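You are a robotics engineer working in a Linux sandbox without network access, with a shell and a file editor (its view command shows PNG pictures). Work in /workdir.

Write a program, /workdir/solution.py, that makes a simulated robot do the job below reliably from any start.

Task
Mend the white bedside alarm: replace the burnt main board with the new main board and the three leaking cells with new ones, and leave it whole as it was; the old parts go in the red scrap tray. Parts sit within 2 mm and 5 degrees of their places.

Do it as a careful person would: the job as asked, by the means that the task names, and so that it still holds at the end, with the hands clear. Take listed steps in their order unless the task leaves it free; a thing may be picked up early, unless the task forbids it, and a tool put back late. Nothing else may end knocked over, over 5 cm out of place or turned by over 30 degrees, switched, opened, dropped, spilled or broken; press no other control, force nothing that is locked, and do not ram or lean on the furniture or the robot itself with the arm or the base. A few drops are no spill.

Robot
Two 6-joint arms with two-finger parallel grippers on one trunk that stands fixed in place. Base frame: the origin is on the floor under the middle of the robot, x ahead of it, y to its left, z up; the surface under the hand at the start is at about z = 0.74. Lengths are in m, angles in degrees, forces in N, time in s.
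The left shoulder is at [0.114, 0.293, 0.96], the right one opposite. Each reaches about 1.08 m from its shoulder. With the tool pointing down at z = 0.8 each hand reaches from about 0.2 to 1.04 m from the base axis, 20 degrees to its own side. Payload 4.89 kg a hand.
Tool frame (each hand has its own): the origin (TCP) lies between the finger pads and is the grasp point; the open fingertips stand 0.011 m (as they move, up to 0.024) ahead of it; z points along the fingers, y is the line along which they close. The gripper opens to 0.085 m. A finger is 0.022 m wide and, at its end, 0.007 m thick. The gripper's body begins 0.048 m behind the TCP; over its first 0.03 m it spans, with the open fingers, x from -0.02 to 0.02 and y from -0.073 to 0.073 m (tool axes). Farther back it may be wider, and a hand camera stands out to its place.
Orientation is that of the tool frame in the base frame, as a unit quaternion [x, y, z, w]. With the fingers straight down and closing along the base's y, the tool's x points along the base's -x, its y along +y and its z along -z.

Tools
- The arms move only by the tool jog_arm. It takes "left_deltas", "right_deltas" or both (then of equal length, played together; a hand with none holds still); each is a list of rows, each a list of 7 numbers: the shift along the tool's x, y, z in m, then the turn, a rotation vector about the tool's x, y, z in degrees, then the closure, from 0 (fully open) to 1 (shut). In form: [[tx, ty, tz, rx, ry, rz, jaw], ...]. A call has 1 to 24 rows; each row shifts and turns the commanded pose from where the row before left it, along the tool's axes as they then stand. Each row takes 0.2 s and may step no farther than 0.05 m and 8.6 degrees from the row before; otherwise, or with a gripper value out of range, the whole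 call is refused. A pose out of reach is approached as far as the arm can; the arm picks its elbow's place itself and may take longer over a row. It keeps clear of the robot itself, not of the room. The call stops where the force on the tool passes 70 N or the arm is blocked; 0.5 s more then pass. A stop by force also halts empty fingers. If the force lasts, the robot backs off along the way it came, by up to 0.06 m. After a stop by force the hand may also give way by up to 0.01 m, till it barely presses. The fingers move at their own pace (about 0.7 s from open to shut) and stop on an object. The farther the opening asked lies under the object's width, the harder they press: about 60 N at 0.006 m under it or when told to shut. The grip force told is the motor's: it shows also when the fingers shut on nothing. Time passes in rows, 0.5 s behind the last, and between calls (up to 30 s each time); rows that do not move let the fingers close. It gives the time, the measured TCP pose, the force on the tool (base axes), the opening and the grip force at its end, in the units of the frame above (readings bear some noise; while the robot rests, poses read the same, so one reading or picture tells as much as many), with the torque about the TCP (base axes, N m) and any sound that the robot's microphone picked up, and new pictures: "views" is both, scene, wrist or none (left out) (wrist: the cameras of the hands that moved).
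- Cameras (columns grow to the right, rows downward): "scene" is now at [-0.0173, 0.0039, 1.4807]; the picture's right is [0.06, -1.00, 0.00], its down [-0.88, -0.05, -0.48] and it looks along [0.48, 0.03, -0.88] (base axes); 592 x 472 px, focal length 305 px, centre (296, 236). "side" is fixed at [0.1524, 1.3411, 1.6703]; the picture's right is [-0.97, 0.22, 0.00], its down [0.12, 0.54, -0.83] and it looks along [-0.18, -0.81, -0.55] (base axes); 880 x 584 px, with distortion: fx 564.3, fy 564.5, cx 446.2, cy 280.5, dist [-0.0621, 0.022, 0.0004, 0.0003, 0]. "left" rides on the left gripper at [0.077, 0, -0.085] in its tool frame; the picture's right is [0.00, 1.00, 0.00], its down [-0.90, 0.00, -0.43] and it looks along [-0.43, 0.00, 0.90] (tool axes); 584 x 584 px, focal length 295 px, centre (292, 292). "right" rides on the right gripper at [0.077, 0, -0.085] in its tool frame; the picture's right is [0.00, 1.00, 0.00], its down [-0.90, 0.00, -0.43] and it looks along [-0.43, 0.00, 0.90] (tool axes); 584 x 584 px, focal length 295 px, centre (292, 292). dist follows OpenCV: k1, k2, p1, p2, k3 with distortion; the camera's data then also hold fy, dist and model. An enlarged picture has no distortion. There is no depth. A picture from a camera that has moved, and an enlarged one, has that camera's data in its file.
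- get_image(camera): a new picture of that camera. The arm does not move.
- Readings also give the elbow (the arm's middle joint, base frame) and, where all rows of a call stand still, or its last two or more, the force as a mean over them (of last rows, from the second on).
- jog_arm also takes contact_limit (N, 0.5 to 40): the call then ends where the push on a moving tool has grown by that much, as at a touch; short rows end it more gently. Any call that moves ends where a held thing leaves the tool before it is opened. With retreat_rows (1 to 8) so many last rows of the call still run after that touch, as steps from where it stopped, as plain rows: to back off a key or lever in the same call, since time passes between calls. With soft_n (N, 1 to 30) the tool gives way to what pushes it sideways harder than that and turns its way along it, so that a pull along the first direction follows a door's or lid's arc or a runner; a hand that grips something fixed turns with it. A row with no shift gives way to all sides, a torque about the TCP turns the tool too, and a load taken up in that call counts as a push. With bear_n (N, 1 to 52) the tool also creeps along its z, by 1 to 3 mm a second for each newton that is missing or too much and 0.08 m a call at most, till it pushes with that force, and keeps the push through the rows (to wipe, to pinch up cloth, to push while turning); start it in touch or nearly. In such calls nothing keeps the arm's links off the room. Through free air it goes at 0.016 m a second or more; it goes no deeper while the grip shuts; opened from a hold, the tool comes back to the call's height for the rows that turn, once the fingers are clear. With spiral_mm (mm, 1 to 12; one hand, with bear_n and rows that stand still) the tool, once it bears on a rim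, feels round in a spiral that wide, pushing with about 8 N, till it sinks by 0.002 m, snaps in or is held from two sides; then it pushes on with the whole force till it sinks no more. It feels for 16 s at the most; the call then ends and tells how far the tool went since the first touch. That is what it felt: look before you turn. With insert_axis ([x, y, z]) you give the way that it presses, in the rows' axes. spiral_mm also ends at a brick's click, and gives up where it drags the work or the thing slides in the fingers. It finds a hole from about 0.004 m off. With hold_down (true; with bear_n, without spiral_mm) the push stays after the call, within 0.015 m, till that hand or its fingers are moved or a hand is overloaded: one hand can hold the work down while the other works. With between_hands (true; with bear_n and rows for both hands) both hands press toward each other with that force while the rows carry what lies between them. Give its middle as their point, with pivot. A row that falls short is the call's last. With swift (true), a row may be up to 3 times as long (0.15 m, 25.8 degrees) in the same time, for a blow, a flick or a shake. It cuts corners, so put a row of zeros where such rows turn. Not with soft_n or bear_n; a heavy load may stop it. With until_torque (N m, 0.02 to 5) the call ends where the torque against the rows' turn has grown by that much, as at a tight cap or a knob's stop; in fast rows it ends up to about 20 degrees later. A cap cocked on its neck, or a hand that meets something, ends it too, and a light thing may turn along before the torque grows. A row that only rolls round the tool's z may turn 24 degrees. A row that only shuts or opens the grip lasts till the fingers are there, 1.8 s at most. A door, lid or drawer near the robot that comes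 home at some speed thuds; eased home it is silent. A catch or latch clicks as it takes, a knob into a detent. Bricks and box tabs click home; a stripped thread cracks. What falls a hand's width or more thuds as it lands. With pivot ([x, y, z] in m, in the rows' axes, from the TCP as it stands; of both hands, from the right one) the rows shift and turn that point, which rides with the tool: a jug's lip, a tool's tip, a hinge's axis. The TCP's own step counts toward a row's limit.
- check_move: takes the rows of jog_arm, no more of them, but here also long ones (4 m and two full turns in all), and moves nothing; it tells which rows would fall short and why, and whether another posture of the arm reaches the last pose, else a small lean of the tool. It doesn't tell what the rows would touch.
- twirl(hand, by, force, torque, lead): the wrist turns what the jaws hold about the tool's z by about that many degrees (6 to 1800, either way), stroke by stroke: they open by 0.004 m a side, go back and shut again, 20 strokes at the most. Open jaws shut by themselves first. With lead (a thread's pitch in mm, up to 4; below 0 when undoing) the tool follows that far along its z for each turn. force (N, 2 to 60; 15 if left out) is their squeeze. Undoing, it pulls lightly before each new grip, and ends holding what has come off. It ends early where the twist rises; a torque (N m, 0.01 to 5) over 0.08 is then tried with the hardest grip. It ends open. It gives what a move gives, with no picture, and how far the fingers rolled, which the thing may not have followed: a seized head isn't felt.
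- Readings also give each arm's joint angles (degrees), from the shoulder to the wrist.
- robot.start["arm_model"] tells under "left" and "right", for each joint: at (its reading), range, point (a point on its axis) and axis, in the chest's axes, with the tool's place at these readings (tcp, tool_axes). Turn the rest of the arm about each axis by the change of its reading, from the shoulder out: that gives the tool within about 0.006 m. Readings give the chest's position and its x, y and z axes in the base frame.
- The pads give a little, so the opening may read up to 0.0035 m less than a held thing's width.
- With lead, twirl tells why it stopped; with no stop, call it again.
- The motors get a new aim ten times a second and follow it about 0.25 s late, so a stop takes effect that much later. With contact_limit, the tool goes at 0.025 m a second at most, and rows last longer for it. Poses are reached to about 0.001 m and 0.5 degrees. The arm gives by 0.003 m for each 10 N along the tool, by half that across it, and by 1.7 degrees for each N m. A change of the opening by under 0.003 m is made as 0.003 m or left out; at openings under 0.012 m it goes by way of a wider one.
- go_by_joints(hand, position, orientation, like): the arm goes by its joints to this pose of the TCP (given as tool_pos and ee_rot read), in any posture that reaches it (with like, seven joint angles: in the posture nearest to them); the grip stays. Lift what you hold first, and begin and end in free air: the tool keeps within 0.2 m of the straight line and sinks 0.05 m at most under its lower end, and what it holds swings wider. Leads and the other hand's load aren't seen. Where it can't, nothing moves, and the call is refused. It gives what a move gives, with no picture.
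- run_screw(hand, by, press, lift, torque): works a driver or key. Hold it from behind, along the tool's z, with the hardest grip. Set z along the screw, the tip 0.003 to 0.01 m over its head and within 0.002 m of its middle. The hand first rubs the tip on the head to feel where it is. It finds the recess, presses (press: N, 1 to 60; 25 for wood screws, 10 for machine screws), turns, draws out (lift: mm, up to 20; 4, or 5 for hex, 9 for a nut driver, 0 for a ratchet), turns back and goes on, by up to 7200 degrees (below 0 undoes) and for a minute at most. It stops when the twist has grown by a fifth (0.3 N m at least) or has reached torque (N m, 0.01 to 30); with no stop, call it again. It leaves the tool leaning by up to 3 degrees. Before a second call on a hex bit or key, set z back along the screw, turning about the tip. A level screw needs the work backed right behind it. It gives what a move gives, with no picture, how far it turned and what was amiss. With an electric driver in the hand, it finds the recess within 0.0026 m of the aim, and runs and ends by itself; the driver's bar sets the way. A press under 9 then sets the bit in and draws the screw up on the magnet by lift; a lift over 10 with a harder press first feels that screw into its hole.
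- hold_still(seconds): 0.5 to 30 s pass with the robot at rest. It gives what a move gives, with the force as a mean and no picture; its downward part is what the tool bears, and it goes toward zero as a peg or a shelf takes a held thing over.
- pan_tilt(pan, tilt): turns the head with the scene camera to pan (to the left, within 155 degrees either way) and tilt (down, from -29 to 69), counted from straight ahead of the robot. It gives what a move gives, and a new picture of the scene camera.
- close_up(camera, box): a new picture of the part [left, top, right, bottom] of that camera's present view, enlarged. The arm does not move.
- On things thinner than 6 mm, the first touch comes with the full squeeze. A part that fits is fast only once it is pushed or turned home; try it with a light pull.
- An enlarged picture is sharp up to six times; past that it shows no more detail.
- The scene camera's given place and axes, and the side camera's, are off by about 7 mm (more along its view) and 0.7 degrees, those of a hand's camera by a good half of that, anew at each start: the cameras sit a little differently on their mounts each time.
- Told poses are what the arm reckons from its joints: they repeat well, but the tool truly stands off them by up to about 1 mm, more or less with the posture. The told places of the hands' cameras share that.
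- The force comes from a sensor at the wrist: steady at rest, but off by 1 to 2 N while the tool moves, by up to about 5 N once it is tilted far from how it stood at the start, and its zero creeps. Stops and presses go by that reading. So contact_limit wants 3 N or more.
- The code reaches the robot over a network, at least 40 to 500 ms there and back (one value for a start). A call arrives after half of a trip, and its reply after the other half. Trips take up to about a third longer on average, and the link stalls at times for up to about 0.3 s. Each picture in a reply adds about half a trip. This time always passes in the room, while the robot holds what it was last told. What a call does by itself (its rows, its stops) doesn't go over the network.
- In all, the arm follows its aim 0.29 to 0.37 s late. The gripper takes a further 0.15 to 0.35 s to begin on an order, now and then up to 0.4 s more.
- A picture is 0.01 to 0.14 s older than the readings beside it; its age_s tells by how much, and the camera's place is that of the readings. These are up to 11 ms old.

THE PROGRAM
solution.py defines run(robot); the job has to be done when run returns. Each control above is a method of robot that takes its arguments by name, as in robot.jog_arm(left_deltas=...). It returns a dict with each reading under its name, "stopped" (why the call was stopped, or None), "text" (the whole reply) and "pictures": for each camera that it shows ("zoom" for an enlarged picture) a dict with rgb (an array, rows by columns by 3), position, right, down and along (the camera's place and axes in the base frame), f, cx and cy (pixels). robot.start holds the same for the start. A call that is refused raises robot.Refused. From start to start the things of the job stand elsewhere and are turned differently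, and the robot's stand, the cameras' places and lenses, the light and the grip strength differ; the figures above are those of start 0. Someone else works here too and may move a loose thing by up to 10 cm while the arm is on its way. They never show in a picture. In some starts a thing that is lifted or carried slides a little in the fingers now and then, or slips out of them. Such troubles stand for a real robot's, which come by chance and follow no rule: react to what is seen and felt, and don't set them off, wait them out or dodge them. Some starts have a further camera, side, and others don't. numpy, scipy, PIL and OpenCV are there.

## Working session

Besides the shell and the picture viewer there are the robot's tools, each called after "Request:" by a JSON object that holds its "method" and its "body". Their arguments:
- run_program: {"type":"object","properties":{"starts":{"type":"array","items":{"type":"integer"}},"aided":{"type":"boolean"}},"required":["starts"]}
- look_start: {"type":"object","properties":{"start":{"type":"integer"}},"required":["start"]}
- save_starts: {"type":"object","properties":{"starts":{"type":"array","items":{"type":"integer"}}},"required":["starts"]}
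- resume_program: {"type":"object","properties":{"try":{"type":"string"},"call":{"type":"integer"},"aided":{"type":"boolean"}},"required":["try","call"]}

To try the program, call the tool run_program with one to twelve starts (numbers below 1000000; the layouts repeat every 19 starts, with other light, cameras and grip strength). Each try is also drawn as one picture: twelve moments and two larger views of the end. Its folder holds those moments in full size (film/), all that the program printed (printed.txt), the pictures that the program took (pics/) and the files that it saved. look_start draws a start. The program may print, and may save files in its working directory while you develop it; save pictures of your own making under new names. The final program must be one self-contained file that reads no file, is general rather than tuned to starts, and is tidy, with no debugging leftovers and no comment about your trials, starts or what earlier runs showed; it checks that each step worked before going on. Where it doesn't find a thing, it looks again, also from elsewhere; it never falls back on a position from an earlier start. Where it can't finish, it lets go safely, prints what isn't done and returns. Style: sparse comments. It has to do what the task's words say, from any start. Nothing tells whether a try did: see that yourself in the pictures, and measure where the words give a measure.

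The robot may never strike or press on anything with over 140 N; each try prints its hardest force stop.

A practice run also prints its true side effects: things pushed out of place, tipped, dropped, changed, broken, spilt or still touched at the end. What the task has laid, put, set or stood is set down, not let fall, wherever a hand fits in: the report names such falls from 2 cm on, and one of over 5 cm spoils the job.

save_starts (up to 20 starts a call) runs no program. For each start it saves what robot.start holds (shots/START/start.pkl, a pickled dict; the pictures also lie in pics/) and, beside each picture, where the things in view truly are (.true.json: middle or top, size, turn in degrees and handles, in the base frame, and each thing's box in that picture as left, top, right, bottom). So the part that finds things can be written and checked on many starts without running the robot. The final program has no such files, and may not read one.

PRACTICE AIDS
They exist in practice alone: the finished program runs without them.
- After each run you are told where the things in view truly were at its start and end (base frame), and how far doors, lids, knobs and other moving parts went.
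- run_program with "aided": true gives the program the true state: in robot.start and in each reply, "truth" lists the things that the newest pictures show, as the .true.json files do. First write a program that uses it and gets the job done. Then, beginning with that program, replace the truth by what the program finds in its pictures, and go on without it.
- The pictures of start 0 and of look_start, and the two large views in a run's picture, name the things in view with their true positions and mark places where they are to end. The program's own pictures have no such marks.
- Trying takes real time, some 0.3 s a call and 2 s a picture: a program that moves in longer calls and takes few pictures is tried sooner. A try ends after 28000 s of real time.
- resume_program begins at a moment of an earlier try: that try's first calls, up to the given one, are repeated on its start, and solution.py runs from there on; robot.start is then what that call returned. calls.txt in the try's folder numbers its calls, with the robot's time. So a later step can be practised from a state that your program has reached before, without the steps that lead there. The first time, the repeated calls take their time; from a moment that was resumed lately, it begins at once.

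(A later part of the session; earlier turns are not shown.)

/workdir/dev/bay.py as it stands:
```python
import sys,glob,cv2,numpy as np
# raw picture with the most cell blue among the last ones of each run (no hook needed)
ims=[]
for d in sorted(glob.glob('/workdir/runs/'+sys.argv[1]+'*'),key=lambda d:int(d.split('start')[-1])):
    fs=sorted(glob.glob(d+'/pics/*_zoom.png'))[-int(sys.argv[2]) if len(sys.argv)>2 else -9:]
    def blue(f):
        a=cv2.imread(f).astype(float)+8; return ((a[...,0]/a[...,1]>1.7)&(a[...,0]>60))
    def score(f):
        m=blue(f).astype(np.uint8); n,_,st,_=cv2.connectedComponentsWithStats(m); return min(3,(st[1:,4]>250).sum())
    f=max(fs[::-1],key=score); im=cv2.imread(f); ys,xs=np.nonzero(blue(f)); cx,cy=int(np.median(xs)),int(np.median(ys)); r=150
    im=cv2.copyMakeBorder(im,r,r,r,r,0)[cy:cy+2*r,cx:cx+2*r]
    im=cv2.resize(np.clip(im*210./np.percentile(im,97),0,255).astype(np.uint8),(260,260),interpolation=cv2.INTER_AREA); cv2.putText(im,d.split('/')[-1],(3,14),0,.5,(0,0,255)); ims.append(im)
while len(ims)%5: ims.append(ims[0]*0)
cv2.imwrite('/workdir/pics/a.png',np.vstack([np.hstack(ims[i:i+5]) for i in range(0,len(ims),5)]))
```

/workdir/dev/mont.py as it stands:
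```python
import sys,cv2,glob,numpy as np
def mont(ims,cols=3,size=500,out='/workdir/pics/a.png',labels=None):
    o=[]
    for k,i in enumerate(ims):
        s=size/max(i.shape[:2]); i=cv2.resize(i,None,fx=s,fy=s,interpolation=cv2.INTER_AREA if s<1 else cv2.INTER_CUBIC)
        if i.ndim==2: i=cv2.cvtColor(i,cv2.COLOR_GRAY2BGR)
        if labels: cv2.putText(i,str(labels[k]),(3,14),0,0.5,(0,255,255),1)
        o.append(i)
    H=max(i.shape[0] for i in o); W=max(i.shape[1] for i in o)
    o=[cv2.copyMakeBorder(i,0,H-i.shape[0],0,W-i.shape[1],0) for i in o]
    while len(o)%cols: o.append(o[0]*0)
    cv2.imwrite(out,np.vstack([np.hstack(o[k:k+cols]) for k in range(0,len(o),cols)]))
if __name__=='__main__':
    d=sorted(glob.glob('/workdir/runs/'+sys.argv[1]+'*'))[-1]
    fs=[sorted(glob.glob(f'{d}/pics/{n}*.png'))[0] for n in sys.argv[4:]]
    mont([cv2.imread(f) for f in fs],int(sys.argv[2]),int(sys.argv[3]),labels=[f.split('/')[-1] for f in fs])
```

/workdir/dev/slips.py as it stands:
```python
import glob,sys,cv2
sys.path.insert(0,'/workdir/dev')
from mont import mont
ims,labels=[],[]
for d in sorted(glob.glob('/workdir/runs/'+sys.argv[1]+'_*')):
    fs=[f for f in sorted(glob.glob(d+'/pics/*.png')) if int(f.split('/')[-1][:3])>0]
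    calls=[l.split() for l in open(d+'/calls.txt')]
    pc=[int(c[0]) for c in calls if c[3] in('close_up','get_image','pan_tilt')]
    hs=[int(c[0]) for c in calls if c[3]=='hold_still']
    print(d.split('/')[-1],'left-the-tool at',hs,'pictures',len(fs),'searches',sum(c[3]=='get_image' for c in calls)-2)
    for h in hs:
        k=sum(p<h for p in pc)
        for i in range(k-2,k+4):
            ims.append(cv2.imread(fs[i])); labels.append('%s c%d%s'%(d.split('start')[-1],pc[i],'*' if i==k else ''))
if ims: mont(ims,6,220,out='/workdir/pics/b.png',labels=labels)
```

View /workdir/pics/a.png

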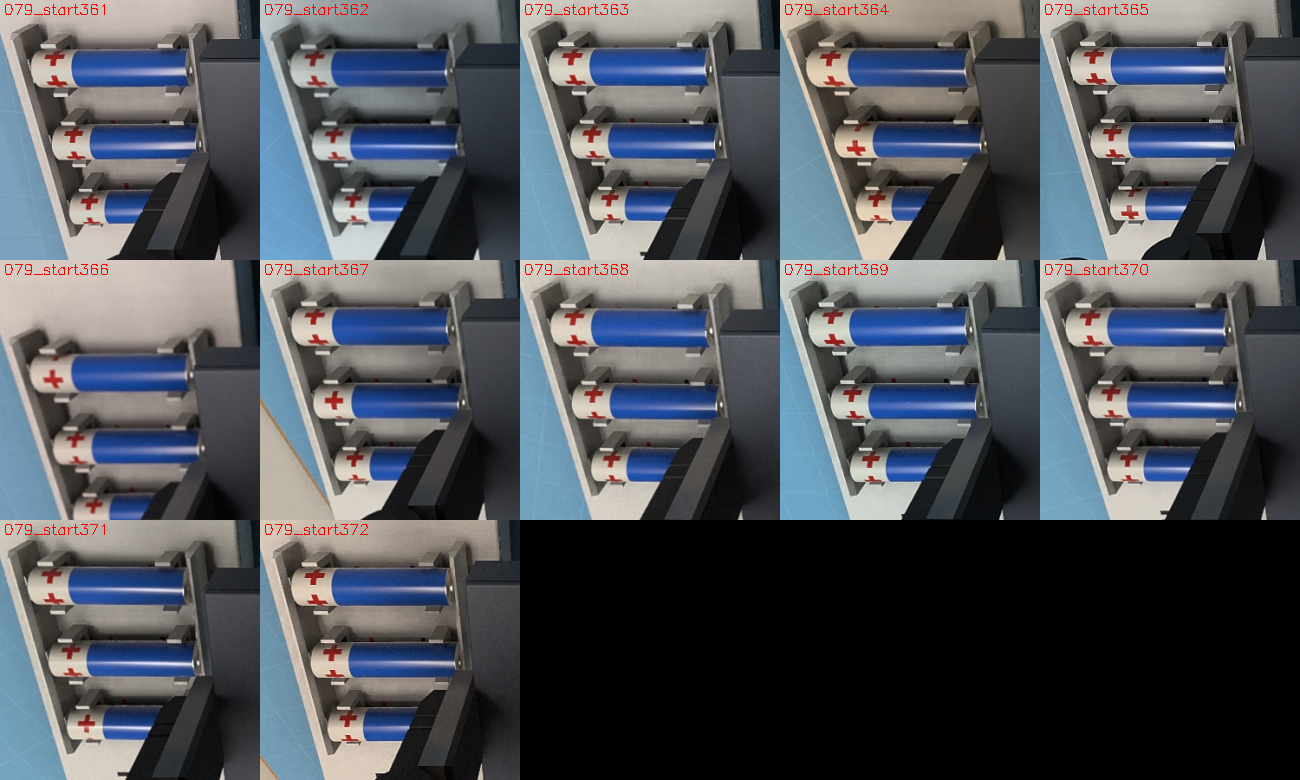

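View /workdir/pics/b.png

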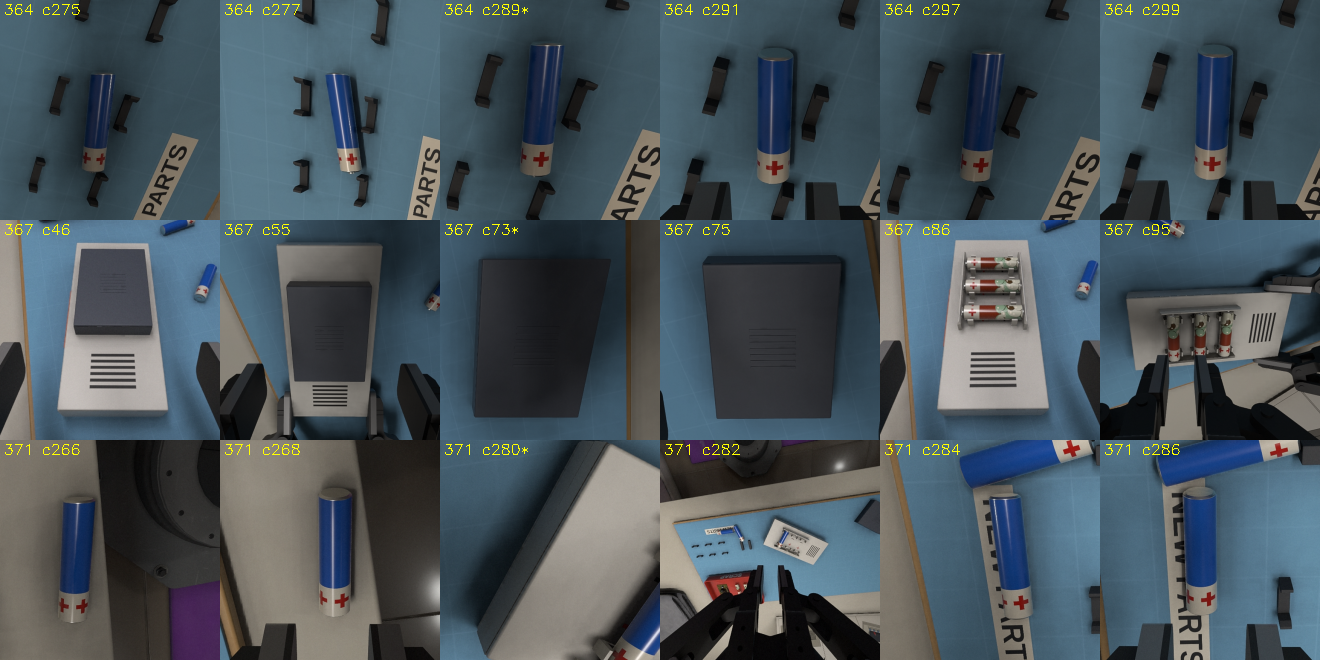

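Request:
{"method": "run_program", "body": {"starts": [373,374,375,376,377,378,379,41007,230518,456789,654321,730001], "aided": false}}

```text
start 373: the program ran to its end; ended at 696 s after 360 calls; force stops 0; side effects: none; picture: runs/080_start373/film.png
truly, at the start (base frame, m): clock front case middle [0.387, 0.168, 0.759], turned -134.0 degrees; new main board middle [0.344, -0.054, 0.764], turned -91.0 degrees; clock back shell middle [0.386, 0.169, 0.775], turned -134.0 degrees; new cell middle [0.268, -0.058, 0.756], turned -54.0 degrees; new cell middle [0.248, -0.226, 0.753], turned 87.0 degrees; new cell middle [0.315, -0.243, 0.753], turned 16.0 degrees; battery bay lid middle [0.376, 0.159, 0.785], turned -134.0 degrees; red scrap tray top [0.496, -0.045, 0.755], turned 139.0 degrees; scrap tray middle [0.496, -0.045, 0.764], turned 139.0 degrees; leaflet middle [0.745, 0.201, 0.873], turned -89.0 degrees; project board middle [0.422, 0.084, 0.75], turned -91.0 degrees; teal t-shirt middle [0.594, 0.587, 0.776], its own corners (two of the hem, then the upper outer ends) [[0.539, 0.542, 0.741], [0.576, 0.658, 0.741], [0.517, 0.587, 0.744], [0.618, 0.507, 0.741]], the middle of its top edge [0.553, 0.507, 0.762], 14% lying open
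truly, at the end (base frame, m): clock front case middle [0.396, 0.168, 0.759], turned -133.0 degrees; new main board middle [0.41, 0.185, 0.767], turned -133.0 degrees; clock back shell middle [0.395, 0.169, 0.775], turned -133.0 degrees; new cell middle [0.386, 0.158, 0.784], turned -133.0 degrees; battery bay lid middle [0.385, 0.158, 0.785], turned -133.0 degrees; burnt main board middle [0.46, -0.015, 0.76], turned -132.0 degrees; leaking cell middle [0.498, -0.046, 0.76], turned -41.0 degrees; leaking cell middle [0.518, -0.064, 0.76], turned -40.0 degrees; leaking cell middle [0.538, -0.081, 0.76], turned -40.0 degrees; red scrap tray top [0.496, -0.045, 0.755], turned 139.0 degrees; teal t-shirt middle [0.594, 0.587, 0.776], its own corners (two of the hem, then the upper outer ends) [[0.539, 0.542, 0.741], [0.576, 0.658, 0.741], [0.517, 0.587, 0.744], [0.618, 0.507, 0.741]], the middle of its top edge [0.553, 0.507, 0.762], 14% lying open; banana plug middle [0.416, 0.698, 0.746], turned 180.0 degrees; banana plug middle [0.454, 0.698, 0.746], turned 180.0 degrees; banana plug middle [0.374, 0.698, 0.746], turned 180.0 degrees; banana plug middle [0.336, 0.698, 0.746], turned -180.0 degrees; banana plug middle [0.294, 0.698, 0.746], turned 180.0 degrees
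The clock is mended.

start 374: the program ran to its end; ended at 631 s after 340 calls; force stops 0; side effects: none; picture: runs/080_start374/film.png
truly, at the start (base frame, m): clock front case middle [0.529, 0.151, 0.759], turned -68.0 degrees; new main board middle [0.372, -0.087, 0.764], turned -88.0 degrees; clock back shell middle [0.527, 0.15, 0.775], turned -68.0 degrees; new cell middle [0.329, -0.164, 0.756], turned 30.0 degrees; new cell middle [0.437, 0.023, 0.756], turned -163.0 degrees; new cell middle [0.318, -0.246, 0.756], turned 134.0 degrees; battery bay lid middle [0.532, 0.137, 0.785], turned -68.0 degrees; red scrap tray top [0.524, -0.148, 0.755], turned -88.0 degrees; teal t-shirt middle [0.594, 0.587, 0.776], its own corners (two of the hem, then the upper outer ends) [[0.539, 0.542, 0.741], [0.576, 0.658, 0.741], [0.517, 0.587, 0.744], [0.618, 0.507, 0.741]], the middle of its top edge [0.553, 0.507, 0.762], 14% lying open; scrap tray middle [0.524, -0.148, 0.764], turned -88.0 degrees; project board middle [0.443, 0.055, 0.75], turned -88.0 degrees; leaflet middle [0.779, 0.107, 0.873], turned -96.0 degrees; banana plug middle [0.454, 0.698, 0.746], turned 180.0 degrees; banana plug middle [0.416, 0.698, 0.746], turned 180.0 degrees
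truly, at the end (base frame, m): clock front case middle [0.532, 0.153, 0.759], turned -69.0 degrees; new main board middle [0.523, 0.173, 0.767], turned -69.0 degrees; clock back shell middle [0.53, 0.153, 0.775], turned -70.0 degrees; new cell middle [0.543, 0.117, 0.785], turned -69.0 degrees; new cell middle [0.527, 0.162, 0.784], turned -69.0 degrees; new cell middle [0.535, 0.139, 0.784], turned -69.0 degrees; battery bay lid middle [0.535, 0.139, 0.785], turned -70.0 degrees; burnt main board middle [0.528, -0.194, 0.76], turned 1.0 degrees; leaking cell middle [0.523, -0.142, 0.76], turned 92.0 degrees; leaking cell middle [0.524, -0.115, 0.76], turned 91.0 degrees; leaking cell middle [0.523, -0.09, 0.76], turned 92.0 degrees; red scrap tray top [0.524, -0.148, 0.755], turned -88.0 degrees; teal t-shirt middle [0.594, 0.587, 0.776], its own corners (two of the hem, then the upper outer ends) [[0.539, 0.542, 0.741], [0.576, 0.658, 0.741], [0.517, 0.587, 0.744], [0.618, 0.507, 0.741]], the middle of its top edge [0.553, 0.507, 0.762], 14% lying open; banana plug middle [0.416, 0.698, 0.746], turned 180.0 degrees; banana plug middle [0.454, 0.698, 0.746], turned 180.0 degrees; banana plug middle [0.374, 0.698, 0.746], turned 180.0 degrees
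The clock is mended.

start 375: the program ran to its end; ended at 779 s after 353 calls; force stops 0; side effects: none; picture: runs/080_start375/film.png
truly, at the start (base frame, m): clock front case middle [0.449, 0.28, 0.759], turned -98.0 degrees; new main board middle [0.34, 0.033, 0.764], turned -90.0 degrees; clock back shell middle [0.447, 0.28, 0.775], turned -98.0 degrees; new cell middle [0.391, 0.09, 0.756], turned 151.0 degrees; new cell middle [0.247, -0.057, 0.753], turned 69.0 degrees; new cell middle [0.444, -0.19, 0.745], turned 143.0 degrees; battery bay lid middle [0.445, 0.266, 0.785], turned -98.0 degrees; red scrap tray top [0.49, -0.032, 0.755], turned -90.0 degrees; scrap tray middle [0.49, -0.032, 0.764], turned -90.0 degrees; leaflet middle [0.803, 0.17, 0.873], turned -83.0 degrees; teal t-shirt middle [0.593, 0.687, 0.776], its own corners (two of the hem, then the upper outer ends) [[0.538, 0.642, 0.741], [0.576, 0.758, 0.741], [0.517, 0.687, 0.744], [0.618, 0.607, 0.741]], the middle of its top edge [0.553, 0.607, 0.762], 14% lying open; project board middle [0.415, 0.173, 0.75], turned -90.0 degrees
truly, at the end (base frame, m): clock front case middle [0.453, 0.285, 0.759], turned -97.0 degrees; new main board middle [0.454, 0.308, 0.767], turned -96.0 degrees; clock back shell middle [0.452, 0.286, 0.775], turned -97.0 degrees; new cell middle [0.45, 0.272, 0.785], turned -97.0 degrees; new cell middle [0.447, 0.248, 0.784], turned -97.0 degrees; new cell middle [0.453, 0.296, 0.785], turned -97.0 degrees; battery bay lid middle [0.45, 0.272, 0.785], turned -97.0 degrees; burnt main board middle [0.491, -0.079, 0.76], turned 179.0 degrees; leaking cell middle [0.491, -0.024, 0.76], turned -91.0 degrees; leaking cell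 middle [0.49, -0.001, 0.76], turned -90.0 degrees; leaking cell middle [0.49, 0.029, 0.76], turned -90.0 degrees; red scrap tray top [0.49, -0.032, 0.755], turned -90.0 degrees; banana plug middle [0.416, -0.451, 0.746], turned 0.0 degrees; banana plug middle [0.454, -0.451, 0.746], turned 0.0 degrees; banana plug middle [0.374, -0.451, 0.746], turned 0.0 degrees; banana plug middle [0.336, -0.451, 0.746], turned 0.0 degrees
The clock is mended.

start 376: the program ran to its end; ended at 592 s after 340 calls; force stops 0; side effects: none; picture: runs/080_start376/film.png
truly, at the start (base frame, m): clock front case middle [0.656, 0.208, 0.759], turned -105.0 degrees; new main board middle [0.49, -0.017, 0.764], turned -90.0 degrees; clock back shell middle [0.654, 0.209, 0.775], turned -105.0 degrees; new cell middle [0.543, 0.009, 0.756], turned 35.0 degrees; new cell middle [0.433, 0.029, 0.756], turned -57.0 degrees; new cell middle [0.571, -0.245, 0.745], turned 138.0 degrees; battery bay lid middle [0.65, 0.195, 0.785], turned -105.0 degrees; red scrap tray top [0.64, -0.082, 0.755], turned -90.0 degrees; scrap tray middle [0.64, -0.082, 0.764], turned -90.0 degrees; project board middle [0.565, 0.123, 0.75], turned -90.0 degrees
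truly, at the end (base frame, m): clock front case middle [0.667, 0.214, 0.759], turned -105.0 degrees; new main board middle [0.671, 0.236, 0.767], turned -105.0 degrees; clock back shell middle [0.665, 0.215, 0.775], turned -105.0 degrees; new cell middle [0.655, 0.178, 0.784], turned -105.0 degrees; new cell middle [0.661, 0.201, 0.784], turned -104.0 degrees; battery bay lid middle [0.661, 0.201, 0.785], turned -105.0 degrees; burnt main board middle [0.64, -0.129, 0.76], turned 179.0 degrees; leaking cell middle [0.638, -0.073, 0.76], turned -91.0 degrees; leaking cell middle [0.642, -0.052, 0.76], turned -89.0 degrees; leaking cell middle [0.642, -0.027, 0.76], turned -90.0 degrees; red scrap tray top [0.641, -0.082, 0.755], turned -90.0 degrees; jack plug middle [0.406, -0.503, 0.746], turned 0.0 degrees; jack plug middle [0.444, -0.503, 0.746], turned 0.0 degrees; banana plug middle [0.406, 0.748, 0.746], turned -180.0 degrees; banana plug middle [0.444, 0.748, 0.746], turned 180.0 degrees; banana plug middle [0.486, -0.502, 0.746], turned 0.0 degrees
The clock is mended.

start 377: the program ran to its end; ended at 678 s after 376 calls; force stops 0; side effects: none; picture: runs/080_start377/film.png
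truly, at the start (base frame, m): clock front case middle [0.429, 0.196, 0.759], turned -60.0 degrees; new main board middle [0.39, 0.033, 0.764], turned -90.0 degrees; clock back shell middle [0.427, 0.195, 0.775], turned -60.0 degrees; new cell middle [0.3, -0.118, 0.754], turned 81.0 degrees; new cell middle [0.334, -0.053, 0.756], turned -164.0 degrees; new cell middle [0.41, -0.147, 0.756], turned -140.0 degrees; battery bay lid middle [0.434, 0.183, 0.785], turned -60.0 degrees; red scrap tray top [0.54, -0.032, 0.755], turned -90.0 degrees; scrap tray middle [0.54, -0.032, 0.764], turned -90.0 degrees; teal t-shirt middle [0.644, 0.687, 0.776], its own corners (two of the hem, then the upper outer ends) [[0.589, 0.642, 0.741], [0.626, 0.758, 0.741], [0.567, 0.687, 0.744], [0.668, 0.607, 0.741]], the middle of its top edge [0.603, 0.607, 0.762], 14% lying open; leaflet middle [0.848, 0.131, 0.873], turned -76.0 degrees; folded grey t-shirt middle [0.714, -0.391, 0.769], turned -89.0 degrees; project board middle [0.465, 0.173, 0.75], turned -90.0 degrees; folded grey t-shirt middle [0.731, -0.386, 0.749], turned -91.0 degrees; banana plug middle [0.504, 0.798, 0.746], turned 180.0 degrees; banana plug middle [0.466, 0.798, 0.746], turned 180.0 degrees
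truly, at the end (base frame, m): clock front case middle [0.432, 0.2, 0.759], turned -58.0 degrees; new main board middle [0.419, 0.218, 0.767], turned -58.0 degrees; clock back shell middle [0.431, 0.199, 0.775], turned -58.0 degrees; new cell middle [0.438, 0.187, 0.784], turned -58.0 degrees; new cell middle [0.425, 0.208, 0.784], turned -57.0 degrees; new cell middle [0.451, 0.167, 0.784], turned -58.0 degrees; battery bay lid middle [0.438, 0.187, 0.785], turned -58.0 degrees; burnt main board middle [0.539, -0.079, 0.76], turned -2.0 degrees; leaking cell middle [0.54, -0.029, 0.76], turned 91.0 degrees; leaking cell middle [0.541, -0.003, 0.76], turned 90.0 degrees; leaking cell middle [0.538, 0.025, 0.76], turned 90.0 degrees; red scrap tray top [0.54, -0.032, 0.755], turned -90.0 degrees; banana plug middle [0.424, -0.452, 0.746], turned 0.0 degrees; banana plug middle [0.386, -0.452, 0.746], turned 0.0 degrees; banana plug middle [0.466, -0.452, 0.746], turned 0.0 degrees; jack plug middle [0.344, -0.453, 0.746], turned 0.0 degrees
The clock is mended.

start 378: the program ran to its end; ended at 609 s after 346 calls; force stops 0; side effects: none; picture: runs/080_start378/film.png
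truly, at the start (base frame, m): clock front case middle [0.542, 0.171, 0.759], turned -104.0 degrees; new main board middle [0.39, 0.033, 0.764], turned -90.0 degrees; clock back shell middle [0.54, 0.171, 0.775], turned -104.0 degrees; new cell middle [0.316, -0.019, 0.756], turned -151.0 degrees; new cell middle [0.384, 0.142, 0.756], turned -133.0 degrees; new cell middle [0.41, -0.221, 0.745], turned -113.0 degrees; battery bay lid middle [0.537, 0.158, 0.785], turned -104.0 degrees; red scrap tray top [0.54, -0.032, 0.755], turned -90.0 degrees; scrap tray middle [0.54, -0.032, 0.764], turned -90.0 degrees; leaflet middle [0.816, 0.059, 0.873], turned -82.0 degrees; teal t-shirt middle [0.644, 0.687, 0.776], its own corners (two of the hem, then the upper outer ends) [[0.589, 0.642, 0.741], [0.626, 0.758, 0.741], [0.567, 0.687, 0.744], [0.668, 0.607, 0.741]], the middle of its top edge [0.603, 0.607, 0.762], 14% lying open; project board middle [0.465, 0.173, 0.75], turned -90.0 degrees; folded grey t-shirt middle [0.714, -0.391, 0.769], turned -89.0 degrees
truly, at the end (base frame, m): clock front case middle [0.553, 0.175, 0.759], turned -104.0 degrees; new main board middle [0.557, 0.197, 0.767], turned -103.0 degrees; clock back shell middle [0.552, 0.176, 0.775], turned -104.0 degrees; new cell middle [0.548, 0.162, 0.785], turned -104.0 degrees; new cell middle [0.554, 0.185, 0.784], turned -104.0 degrees; new cell middle [0.543, 0.139, 0.784], turned -104.0 degrees; battery bay lid middle [0.548, 0.162, 0.785], turned -104.0 degrees; burnt main board middle [0.542, -0.078, 0.76], turned -179.0 degrees; leaking cell middle [0.541, -0.025, 0.76], turned -91.0 degrees; leaking cell middle [0.541, -0.001, 0.76], turned -90.0 degrees; leaking cell middle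 [0.541, 0.025, 0.76], turned -89.0 degrees; red scrap tray top [0.541, -0.032, 0.755], turned -90.0 degrees; banana plug middle [0.424, -0.452, 0.746], turned 0.0 degrees; banana plug middle [0.386, -0.452, 0.746], turned 0.0 degrees; banana plug middle [0.466, -0.452, 0.746], turned 0.0 degrees; jack plug middle [0.344, -0.453, 0.746], turned 0.0 degrees
The clock is mended.

start 379: the program ran to its end; ended at 798 s after 394 calls; force stops 0; side effects: none; picture: runs/080_start379/film.png
truly, at the start (base frame, m): clock front case middle [0.47, 0.218, 0.759], turned -106.0 degrees; new main board middle [0.477, 0.096, 0.764], turned -93.0 degrees; clock back shell middle [0.469, 0.219, 0.775], turned -106.0 degrees; new cell middle [0.521, 0.008, 0.756], turned 162.0 degrees; new cell middle [0.414, -0.005, 0.756], turned -147.0 degrees; new cell middle [0.394, -0.06, 0.756], turned -149.0 degrees; battery bay lid middle [0.465, 0.205, 0.785], turned -106.0 degrees; red scrap tray top [0.653, 0.124, 0.755], turned -162.0 degrees; scrap tray middle [0.653, 0.124, 0.764], turned -162.0 degrees; teal t-shirt middle [0.694, 0.737, 0.776], its own corners (two of the hem, then the upper outer ends) [[0.639, 0.692, 0.741], [0.676, 0.808, 0.741], [0.617, 0.737, 0.744], [0.718, 0.657, 0.741]], the middle of its top edge [0.653, 0.657, 0.762], 14% lying open; leaflet middle [0.877, 0.097, 0.873], turned -93.0 degrees; project board middle [0.56, 0.232, 0.75], turned -93.0 degrees
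truly, at the end (base frame, m): clock front case middle [0.471, 0.215, 0.759], turned -104.0 degrees; new main board middle [0.475, 0.237, 0.767], turned -104.0 degrees; clock back shell middle [0.469, 0.216, 0.775], turned -104.0 degrees; new cell middle [0.472, 0.225, 0.784], turned -104.0 degrees; new cell middle [0.466, 0.202, 0.785], turned -104.0 degrees; new cell middle [0.46, 0.179, 0.785], turned -104.0 degrees; battery bay lid middle [0.466, 0.202, 0.785], turned -104.0 degrees; burnt main board middle [0.61, 0.11, 0.76], turned -73.0 degrees; leaking cell middle [0.658, 0.126, 0.76], turned 18.0 degrees; leaking cell middle [0.684, 0.134, 0.76], turned 18.0 degrees; leaking cell middle [0.725, 0.149, 0.76], turned -162.0 degrees; red scrap tray top [0.654, 0.124, 0.755], turned -162.0 degrees; jack plug middle [0.394, -0.403, 0.746], turned 0.0 degrees; banana plug middle [0.436, -0.402, 0.746], turned 0.0 degrees; banana plug middle [0.474, -0.402, 0.746], turned 0.0 degrees; jack plug middle [0.356, -0.403, 0.746], turned 0.0 degrees
The clock is mended.

start 41007: the program ran to its end; ended at 718 s after 392 calls; force stops 0; side effects: none; picture: runs/080_start41007/film.png
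truly, at the start (base frame, m): clock front case middle [0.395, 0.15, 0.759], turned -96.0 degrees; new main board middle [0.345, -0.067, 0.764], turned -89.0 degrees; clock back shell middle [0.393, 0.15, 0.775], turned -96.0 degrees; new cell middle [0.288, -0.159, 0.756], turned 100.0 degrees; new cell middle [0.419, 0.017, 0.756], turned 129.0 degrees; new cell middle [0.37, -0.26, 0.745], turned -89.0 degrees; battery bay lid middle [0.391, 0.136, 0.785], turned -96.0 degrees; red scrap tray top [0.496, -0.13, 0.755], turned -89.0 degrees; scrap tray middle [0.496, -0.13, 0.764], turned -89.0 degrees; teal t-shirt middle [0.594, 0.587, 0.776], its own corners (two of the hem, then the upper outer ends) [[0.539, 0.542, 0.741], [0.576, 0.658, 0.741], [0.517, 0.587, 0.744], [0.618, 0.507, 0.741]], the middle of its top edge [0.553, 0.507, 0.762], 14% lying open; leaflet middle [0.754, 0.058, 0.873], turned -85.0 degrees; project board middle [0.417, 0.074, 0.75], turned -89.0 degrees; banana plug middle [0.454, 0.698, 0.746], turned 180.0 degrees; banana plug middle [0.416, 0.698, 0.746], turned 180.0 degrees; banana plug middle [0.374, 0.698, 0.746], turned 180.0 degrees
truly, at the end (base frame, m): clock front case middle [0.397, 0.154, 0.759], turned -94.0 degrees; new main board middle [0.397, 0.176, 0.767], turned -94.0 degrees; clock back shell middle [0.395, 0.154, 0.775], turned -95.0 degrees; new cell middle [0.396, 0.164, 0.784], turned -94.0 degrees; new cell middle [0.394, 0.14, 0.784], turned -94.0 degrees; new cell middle [0.392, 0.116, 0.784], turned 86.0 degrees; battery bay lid middle [0.394, 0.14, 0.785], turned -95.0 degrees; burnt main board middle [0.498, -0.176, 0.76], turned -178.0 degrees; leaking cell middle [0.496, -0.122, 0.76], turned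 -88.0 degrees; leaking cell middle [0.495, -0.097, 0.76], turned -90.0 degrees; leaking cell middle [0.492, -0.074, 0.76], turned -89.0 degrees; red scrap tray top [0.496, -0.13, 0.755], turned -89.0 degrees; teal t-shirt middle [0.594, 0.587, 0.776], its own corners (two of the hem, then the upper outer ends) [[0.539, 0.542, 0.741], [0.576, 0.658, 0.741], [0.517, 0.587, 0.744], [0.618, 0.507, 0.741]], the middle of its top edge [0.553, 0.507, 0.762], 14% lying open; banana plug middle [0.416, 0.698, 0.746], turned 180.0 degrees; banana plug middle [0.454, 0.698, 0.746], turned 180.0 degrees; banana plug middle [0.374, 0.698, 0.746], turned 180.0 degrees
The clock is mended.

start 230518: the program ran to its end; ended at 590 s after 325 calls; force stops 0; side effects: none; picture: runs/080_start230518/film.png
truly, at the start (base frame, m): clock front case middle [0.503, 0.149, 0.759], turned -122.0 degrees; new main board middle [0.501, 0.022, 0.764], turned -90.0 degrees; clock back shell middle [0.501, 0.15, 0.775], turned -122.0 degrees; new cell middle [0.377, -0.075, 0.745], turned -9.0 degrees; new cell middle [0.456, -0.023, 0.756], turned 179.0 degrees; new cell middle [0.464, -0.141, 0.756], turned 175.0 degrees; battery bay lid middle [0.494, 0.138, 0.785], turned -122.0 degrees; red scrap tray top [0.651, -0.043, 0.755], turned -90.0 degrees; scrap tray middle [0.651, -0.043, 0.764], turned -90.0 degrees; teal t-shirt middle [0.744, 0.687, 0.776], its own corners (two of the hem, then the upper outer ends) [[0.689, 0.642, 0.741], [0.726, 0.758, 0.741], [0.667, 0.687, 0.744], [0.768, 0.607, 0.741]], the middle of its top edge [0.703, 0.607, 0.762], 14% lying open; leaflet middle [0.943, 0.269, 0.873], turned -94.0 degrees; project board middle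 [0.577, 0.162, 0.75], turned -90.0 degrees
truly, at the end (base frame, m): clock front case middle [0.508, 0.149, 0.759], turned -121.0 degrees; new main board middle [0.518, 0.168, 0.767], turned -121.0 degrees; clock back shell middle [0.507, 0.149, 0.775], turned -121.0 degrees; new cell middle [0.487, 0.117, 0.784], turned -122.0 degrees; new cell middle [0.5, 0.138, 0.784], turned -121.0 degrees; new cell middle [0.512, 0.158, 0.784], turned -121.0 degrees; battery bay lid middle [0.5, 0.138, 0.785], turned -121.0 degrees; burnt main board middle [0.649, -0.09, 0.76], turned 179.0 degrees; leaking cell middle [0.65, -0.035, 0.76], turned -91.0 degrees; leaking cell middle [0.651, -0.012, 0.76], turned -90.0 degrees; leaking cell middle [0.648, 0.011, 0.76], turned -88.0 degrees; red scrap tray top [0.651, -0.044, 0.755], turned -90.0 degrees; jack plug middle [0.406, -0.453, 0.746], turned 0.0 degrees; jack plug middle [0.444, -0.453, 0.746], turned 0.0 degrees; banana plug middle [0.486, -0.452, 0.746], turned 0.0 degrees; banana plug middle [0.524, -0.452, 0.746], turned 0.0 degrees
The clock is mended.

start 456789: the program ran to its end; ended at 634 s after 342 calls; force stops 0; side effects: none; picture: runs/080_start456789/film.png
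truly, at the start (base frame, m): clock front case middle [0.503, 0.149, 0.759], turned -122.0 degrees; new main board middle [0.501, 0.022, 0.764], turned -90.0 degrees; clock back shell middle [0.501, 0.15, 0.775], turned -122.0 degrees; new cell middle [0.377, -0.075, 0.745], turned -9.0 degrees; new cell middle [0.456, -0.023, 0.756], turned 179.0 degrees; new cell middle [0.464, -0.141, 0.756], turned 175.0 degrees; battery bay lid middle [0.494, 0.138, 0.785], turned -122.0 degrees; red scrap tray top [0.651, -0.043, 0.755], turned -90.0 degrees; scrap tray middle [0.651, -0.043, 0.764], turned -90.0 degrees; leaflet middle [0.943, 0.269, 0.873], turned -94.0 degrees; project board middle [0.577, 0.162, 0.75], turned -90.0 degrees; teal t-shirt middle [0.744, 0.687, 0.776], its own corners (two of the hem, then the upper outer ends) [[0.689, 0.642, 0.741], [0.726, 0.758, 0.741], [0.667, 0.687, 0.744], [0.768, 0.607, 0.741]], the middle of its top edge [0.703, 0.607, 0.762], 14% lying open
truly, at the end (base frame, m): clock front case middle [0.511, 0.155, 0.759], turned -120.0 degrees; new main board middle [0.52, 0.175, 0.767], turned -120.0 degrees; clock back shell middle [0.509, 0.155, 0.775], turned -120.0 degrees; new cell middle [0.49, 0.123, 0.784], turned -120.0 degrees; new cell middle [0.514, 0.164, 0.784], turned -120.0 degrees; new cell middle [0.502, 0.143, 0.785], turned -121.0 degrees; battery bay lid middle [0.502, 0.143, 0.785], turned -120.0 degrees; burnt main board middle [0.652, -0.089, 0.76], turned -180.0 degrees; leaking cell middle [0.65, -0.038, 0.76], turned -91.0 degrees; leaking cell middle [0.652, -0.008, 0.76], turned -90.0 degrees; leaking cell middle [0.651, 0.009, 0.76], turned -90.0 degrees; red scrap tray top [0.651, -0.043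, 0.755], turned -90.0 degrees; jack plug middle [0.406, -0.453, 0.746], turned 0.0 degrees; jack plug middle [0.444, -0.453, 0.746], turned 0.0 degrees; banana plug middle [0.486, -0.452, 0.746], turned 0.0 degrees; banana plug middle [0.524, -0.452, 0.746], turned 0.0 degrees
The clock is mended.

start 654321: the program ran to its end; ended at 712 s after 396 calls; force stops 0; side effects: none; picture: runs/080_start654321/film.png
truly, at the start (base frame, m): clock front case middle [0.47, 0.218, 0.759], turned -106.0 degrees; new main board middle [0.477, 0.096, 0.764], turned -93.0 degrees; clock back shell middle [0.469, 0.219, 0.775], turned -106.0 degrees; new cell middle [0.521, 0.008, 0.756], turned 162.0 degrees; new cell middle [0.414, -0.005, 0.756], turned -147.0 degrees; new cell middle [0.394, -0.06, 0.756], turned -149.0 degrees; battery bay lid middle [0.465, 0.205, 0.785], turned -106.0 degrees; red scrap tray top [0.653, 0.124, 0.755], turned -162.0 degrees; scrap tray middle [0.653, 0.124, 0.764], turned -162.0 degrees; project board middle [0.56, 0.232, 0.75], turned -93.0 degrees; teal t-shirt middle [0.694, 0.737, 0.776], its own corners (two of the hem, then the upper outer ends) [[0.639, 0.692, 0.741], [0.676, 0.808, 0.741], [0.617, 0.737, 0.744], [0.718, 0.657, 0.741]], the middle of its top edge [0.653, 0.657, 0.762], 14% lying open; leaflet middle [0.877, 0.097, 0.873], turned -93.0 degrees
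truly, at the end (base frame, m): clock front case middle [0.475, 0.217, 0.759], turned -106.0 degrees; new main board middle [0.479, 0.238, 0.767], turned -106.0 degrees; clock back shell middle [0.473, 0.217, 0.775], turned -106.0 degrees; new cell middle [0.476, 0.227, 0.785], turned -105.0 degrees; new cell middle [0.47, 0.204, 0.784], turned -105.0 degrees; new cell middle [0.463, 0.18, 0.784], turned -106.0 degrees; battery bay lid middle [0.47, 0.204, 0.785], turned -106.0 degrees; burnt main board middle [0.697, 0.139, 0.76], turned -71.0 degrees; leaking cell middle [0.649, 0.124, 0.76], turned 18.0 degrees; leaking cell middle [0.624, 0.115, 0.76], turned 19.0 degrees; leaking cell middle [0.599, 0.108, 0.76], turned 18.0 degrees; red scrap tray top [0.653, 0.124, 0.755], turned -162.0 degrees; jack plug middle [0.394, -0.403, 0.746], turned 0.0 degrees; banana plug middle [0.436, -0.402, 0.746], turned 0.0 degrees; banana plug middle [0.474, -0.402, 0.746], turned 0.0 degrees; jack plug middle [0.356, -0.403, 0.746], turned 0.0 degrees
The clock is mended.

start 730001: the program ran to its end; ended at 716 s after 381 calls; force stops 0; side effects: none; picture: runs/080_start730001/film.png
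truly, at the start (base frame, m): clock front case middle [0.382, 0.146, 0.759], turned -57.0 degrees; new main board middle [0.34, -0.067, 0.764], turned -90.0 degrees; clock back shell middle [0.38, 0.145, 0.775], turned -57.0 degrees; new cell middle [0.463, 0.031, 0.756], turned -76.0 degrees; new cell middle [0.425, -0.019, 0.756], turned -77.0 degrees; new cell middle [0.309, -0.308, 0.745], turned -134.0 degrees; battery bay lid middle [0.388, 0.133, 0.785], turned -57.0 degrees; red scrap tray top [0.49, -0.132, 0.755], turned -90.0 degrees; leaflet middle [0.798, -0.024, 0.873], turned -89.0 degrees; scrap tray middle [0.49, -0.132, 0.764], turned -90.0 degrees; teal t-shirt middle [0.594, 0.587, 0.776], its own corners (two of the hem, then the upper outer ends) [[0.539, 0.542, 0.741], [0.576, 0.658, 0.741], [0.517, 0.587, 0.744], [0.618, 0.507, 0.741]], the middle of its top edge [0.553, 0.507, 0.762], 14% lying open; project board middle [0.415, 0.073, 0.75], turned -90.0 degrees; banana plug middle [0.454, 0.698, 0.746], turned 180.0 degrees
truly, at the end (base frame, m): clock front case middle [0.388, 0.149, 0.759], turned -56.0 degrees; new main board middle [0.374, 0.167, 0.767], turned -55.0 degrees; clock back shell middle [0.387, 0.148, 0.775], turned -56.0 degrees; new cell middle [0.408, 0.117, 0.785], turned -56.0 degrees; new cell middle [0.395, 0.137, 0.784], turned -56.0 degrees; new cell middle [0.381, 0.157, 0.784], turned -55.0 degrees; battery bay lid middle [0.395, 0.137, 0.785], turned -56.0 degrees; burnt main board middle [0.492, -0.18, 0.76], turned -1.0 degrees; leaking cell middle [0.491, -0.128, 0.76], turned 90.0 degrees; leaking cell middle [0.491, -0.102, 0.76], turned 90.0 degrees; leaking cell middle [0.491, -0.056, 0.76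], turned -90.0 degrees; red scrap tray top [0.49, -0.132, 0.755], turned -90.0 degrees; teal t-shirt middle [0.594, 0.587, 0.776], its own corners (two of the hem, then the upper outer ends) [[0.539, 0.542, 0.741], [0.576, 0.658, 0.741], [0.517, 0.587, 0.744], [0.618, 0.507, 0.741]], the middle of its top edge [0.553, 0.507, 0.762], 14% lying open; banana plug middle [0.416, 0.698, 0.746], turned 180.0 degrees; banana plug middle [0.454, 0.698, 0.746], turned 180.0 degrees; scrap tray middle [0.49, -0.132, 0.764], turned -90.0 degrees
The clock is mended.
```

```bash
cd /workdir; (cd dev && python3 bay.py 080); python3 dev/slips.py 080; cat runs/080_*/printed.txt | sort | uniq -c
python3 - <<'E'
import glob,sys,cv2
sys.path.insert(0,'dev')
from mont import mont
ims,labels=[],[]
for d in sorted(glob.glob('runs/079_*')+glob.glob('runs/080_*')):
    fs=sorted(glob.glob(d+'/pics/*.png'))
    for f in fs[-2:]:
        ims.append(cv2.imread(f)); labels.append(d.split('start')[-1])
mont(ims,8,190,out='pics/c.png',labels=labels)
E
for d in runs/079_* runs/080_*; do cmp -s $d/solution.py solution.py || echo "differs $d"; done; cmp solution.py dev/solution_v13.py && echo "delivered file == tested file"
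grep -n "open(\|imwrite\|pickle\|truth\|np.load\|np.save\|sleep" solution.py; grep -n "#" solution.py
```

```text
080_start230518 left-the-tool at [] pictures 56 searches 0
080_start373 left-the-tool at [] pictures 60 searches 0
080_start374 left-the-tool at [] pictures 56 searches 0
080_start375 left-the-tool at [] pictures 59 searches 0
080_start376 left-the-tool at [] pictures 56 searches 0
080_start377 left-the-tool at [] pictures 64 searches 0
080_start378 left-the-tool at [] pictures 56 searches 0
080_start379 left-the-tool at [] pictures 62 searches 0
080_start41007 left-the-tool at [] pictures 68 searches 0
080_start456789 left-the-tool at [] pictures 56 searches 0
080_start654321 left-the-tool at [] pictures 66 searches 0
080_start730001 left-the-tool at [] pictures 64 searches 1
     12 The clock is mended.
delivered file == tested file
16:# Geometry
82:# Shapes. An edge sample is a row of point, tangent and the side it is seen from.
148:# The clock lies on its face; its x runs from the grille to the far end, its y to the snooze bar.
200:# Pictures
472:# The robot
734:# The job
788:# A board that lies flat is too thin to be taken by its edges.
798:# While the left hand holds the grille end, the right one leans away from it.
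803:# Case and shell are flush: only a corner of the fingertips can take the case alone, and the
804:# other corner then juts out under it. So the clock is lifted for that, and set down upright.
847:    # Moving about
894:    # Finding things
1105:    # Room on the mat
1178:    # Taking and putting
1422:    # Taking apart
1577:    # Putting together
1660:                    self.let_go(hand)  # A wedged cell would lift the clock.
```

View /workdir/pics/a.png

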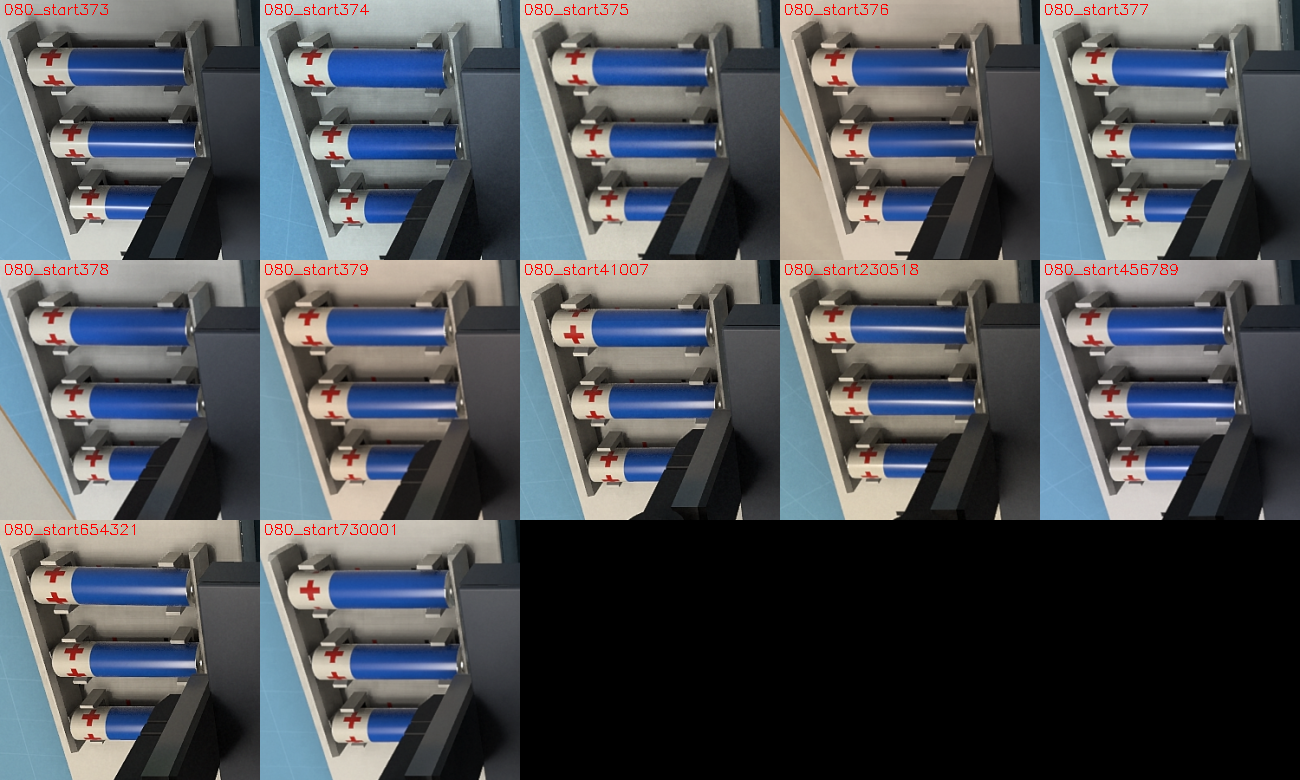

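View /workdir/pics/c.png

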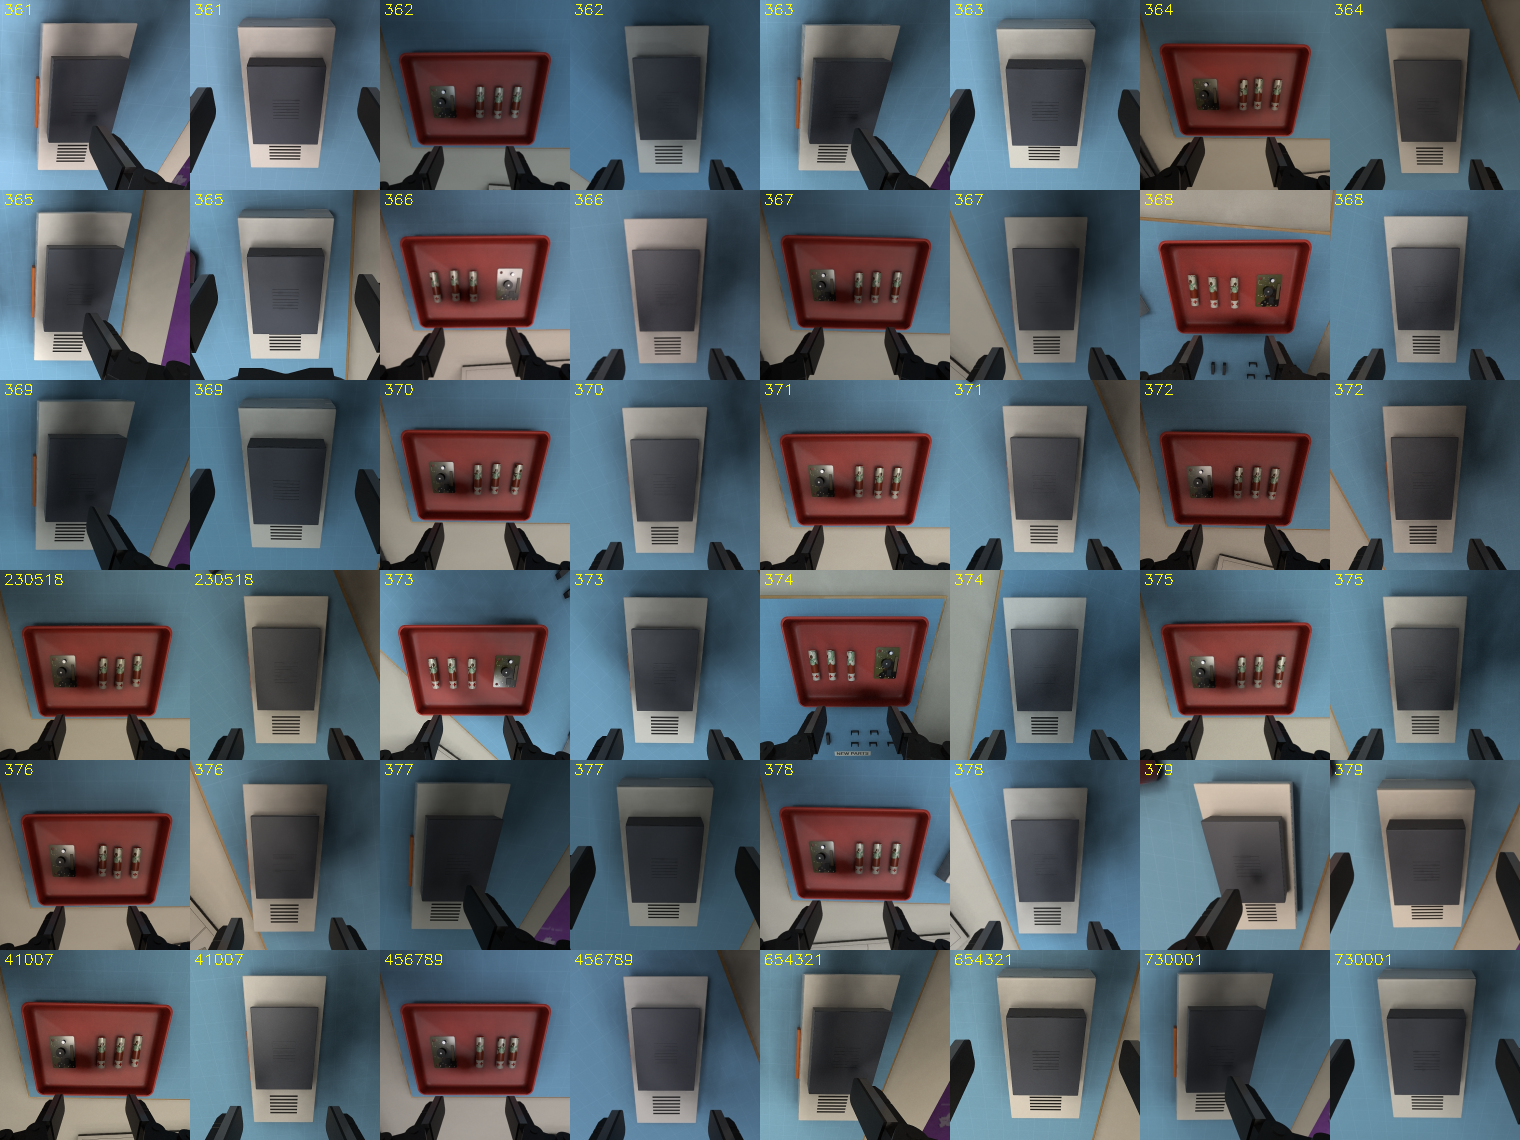

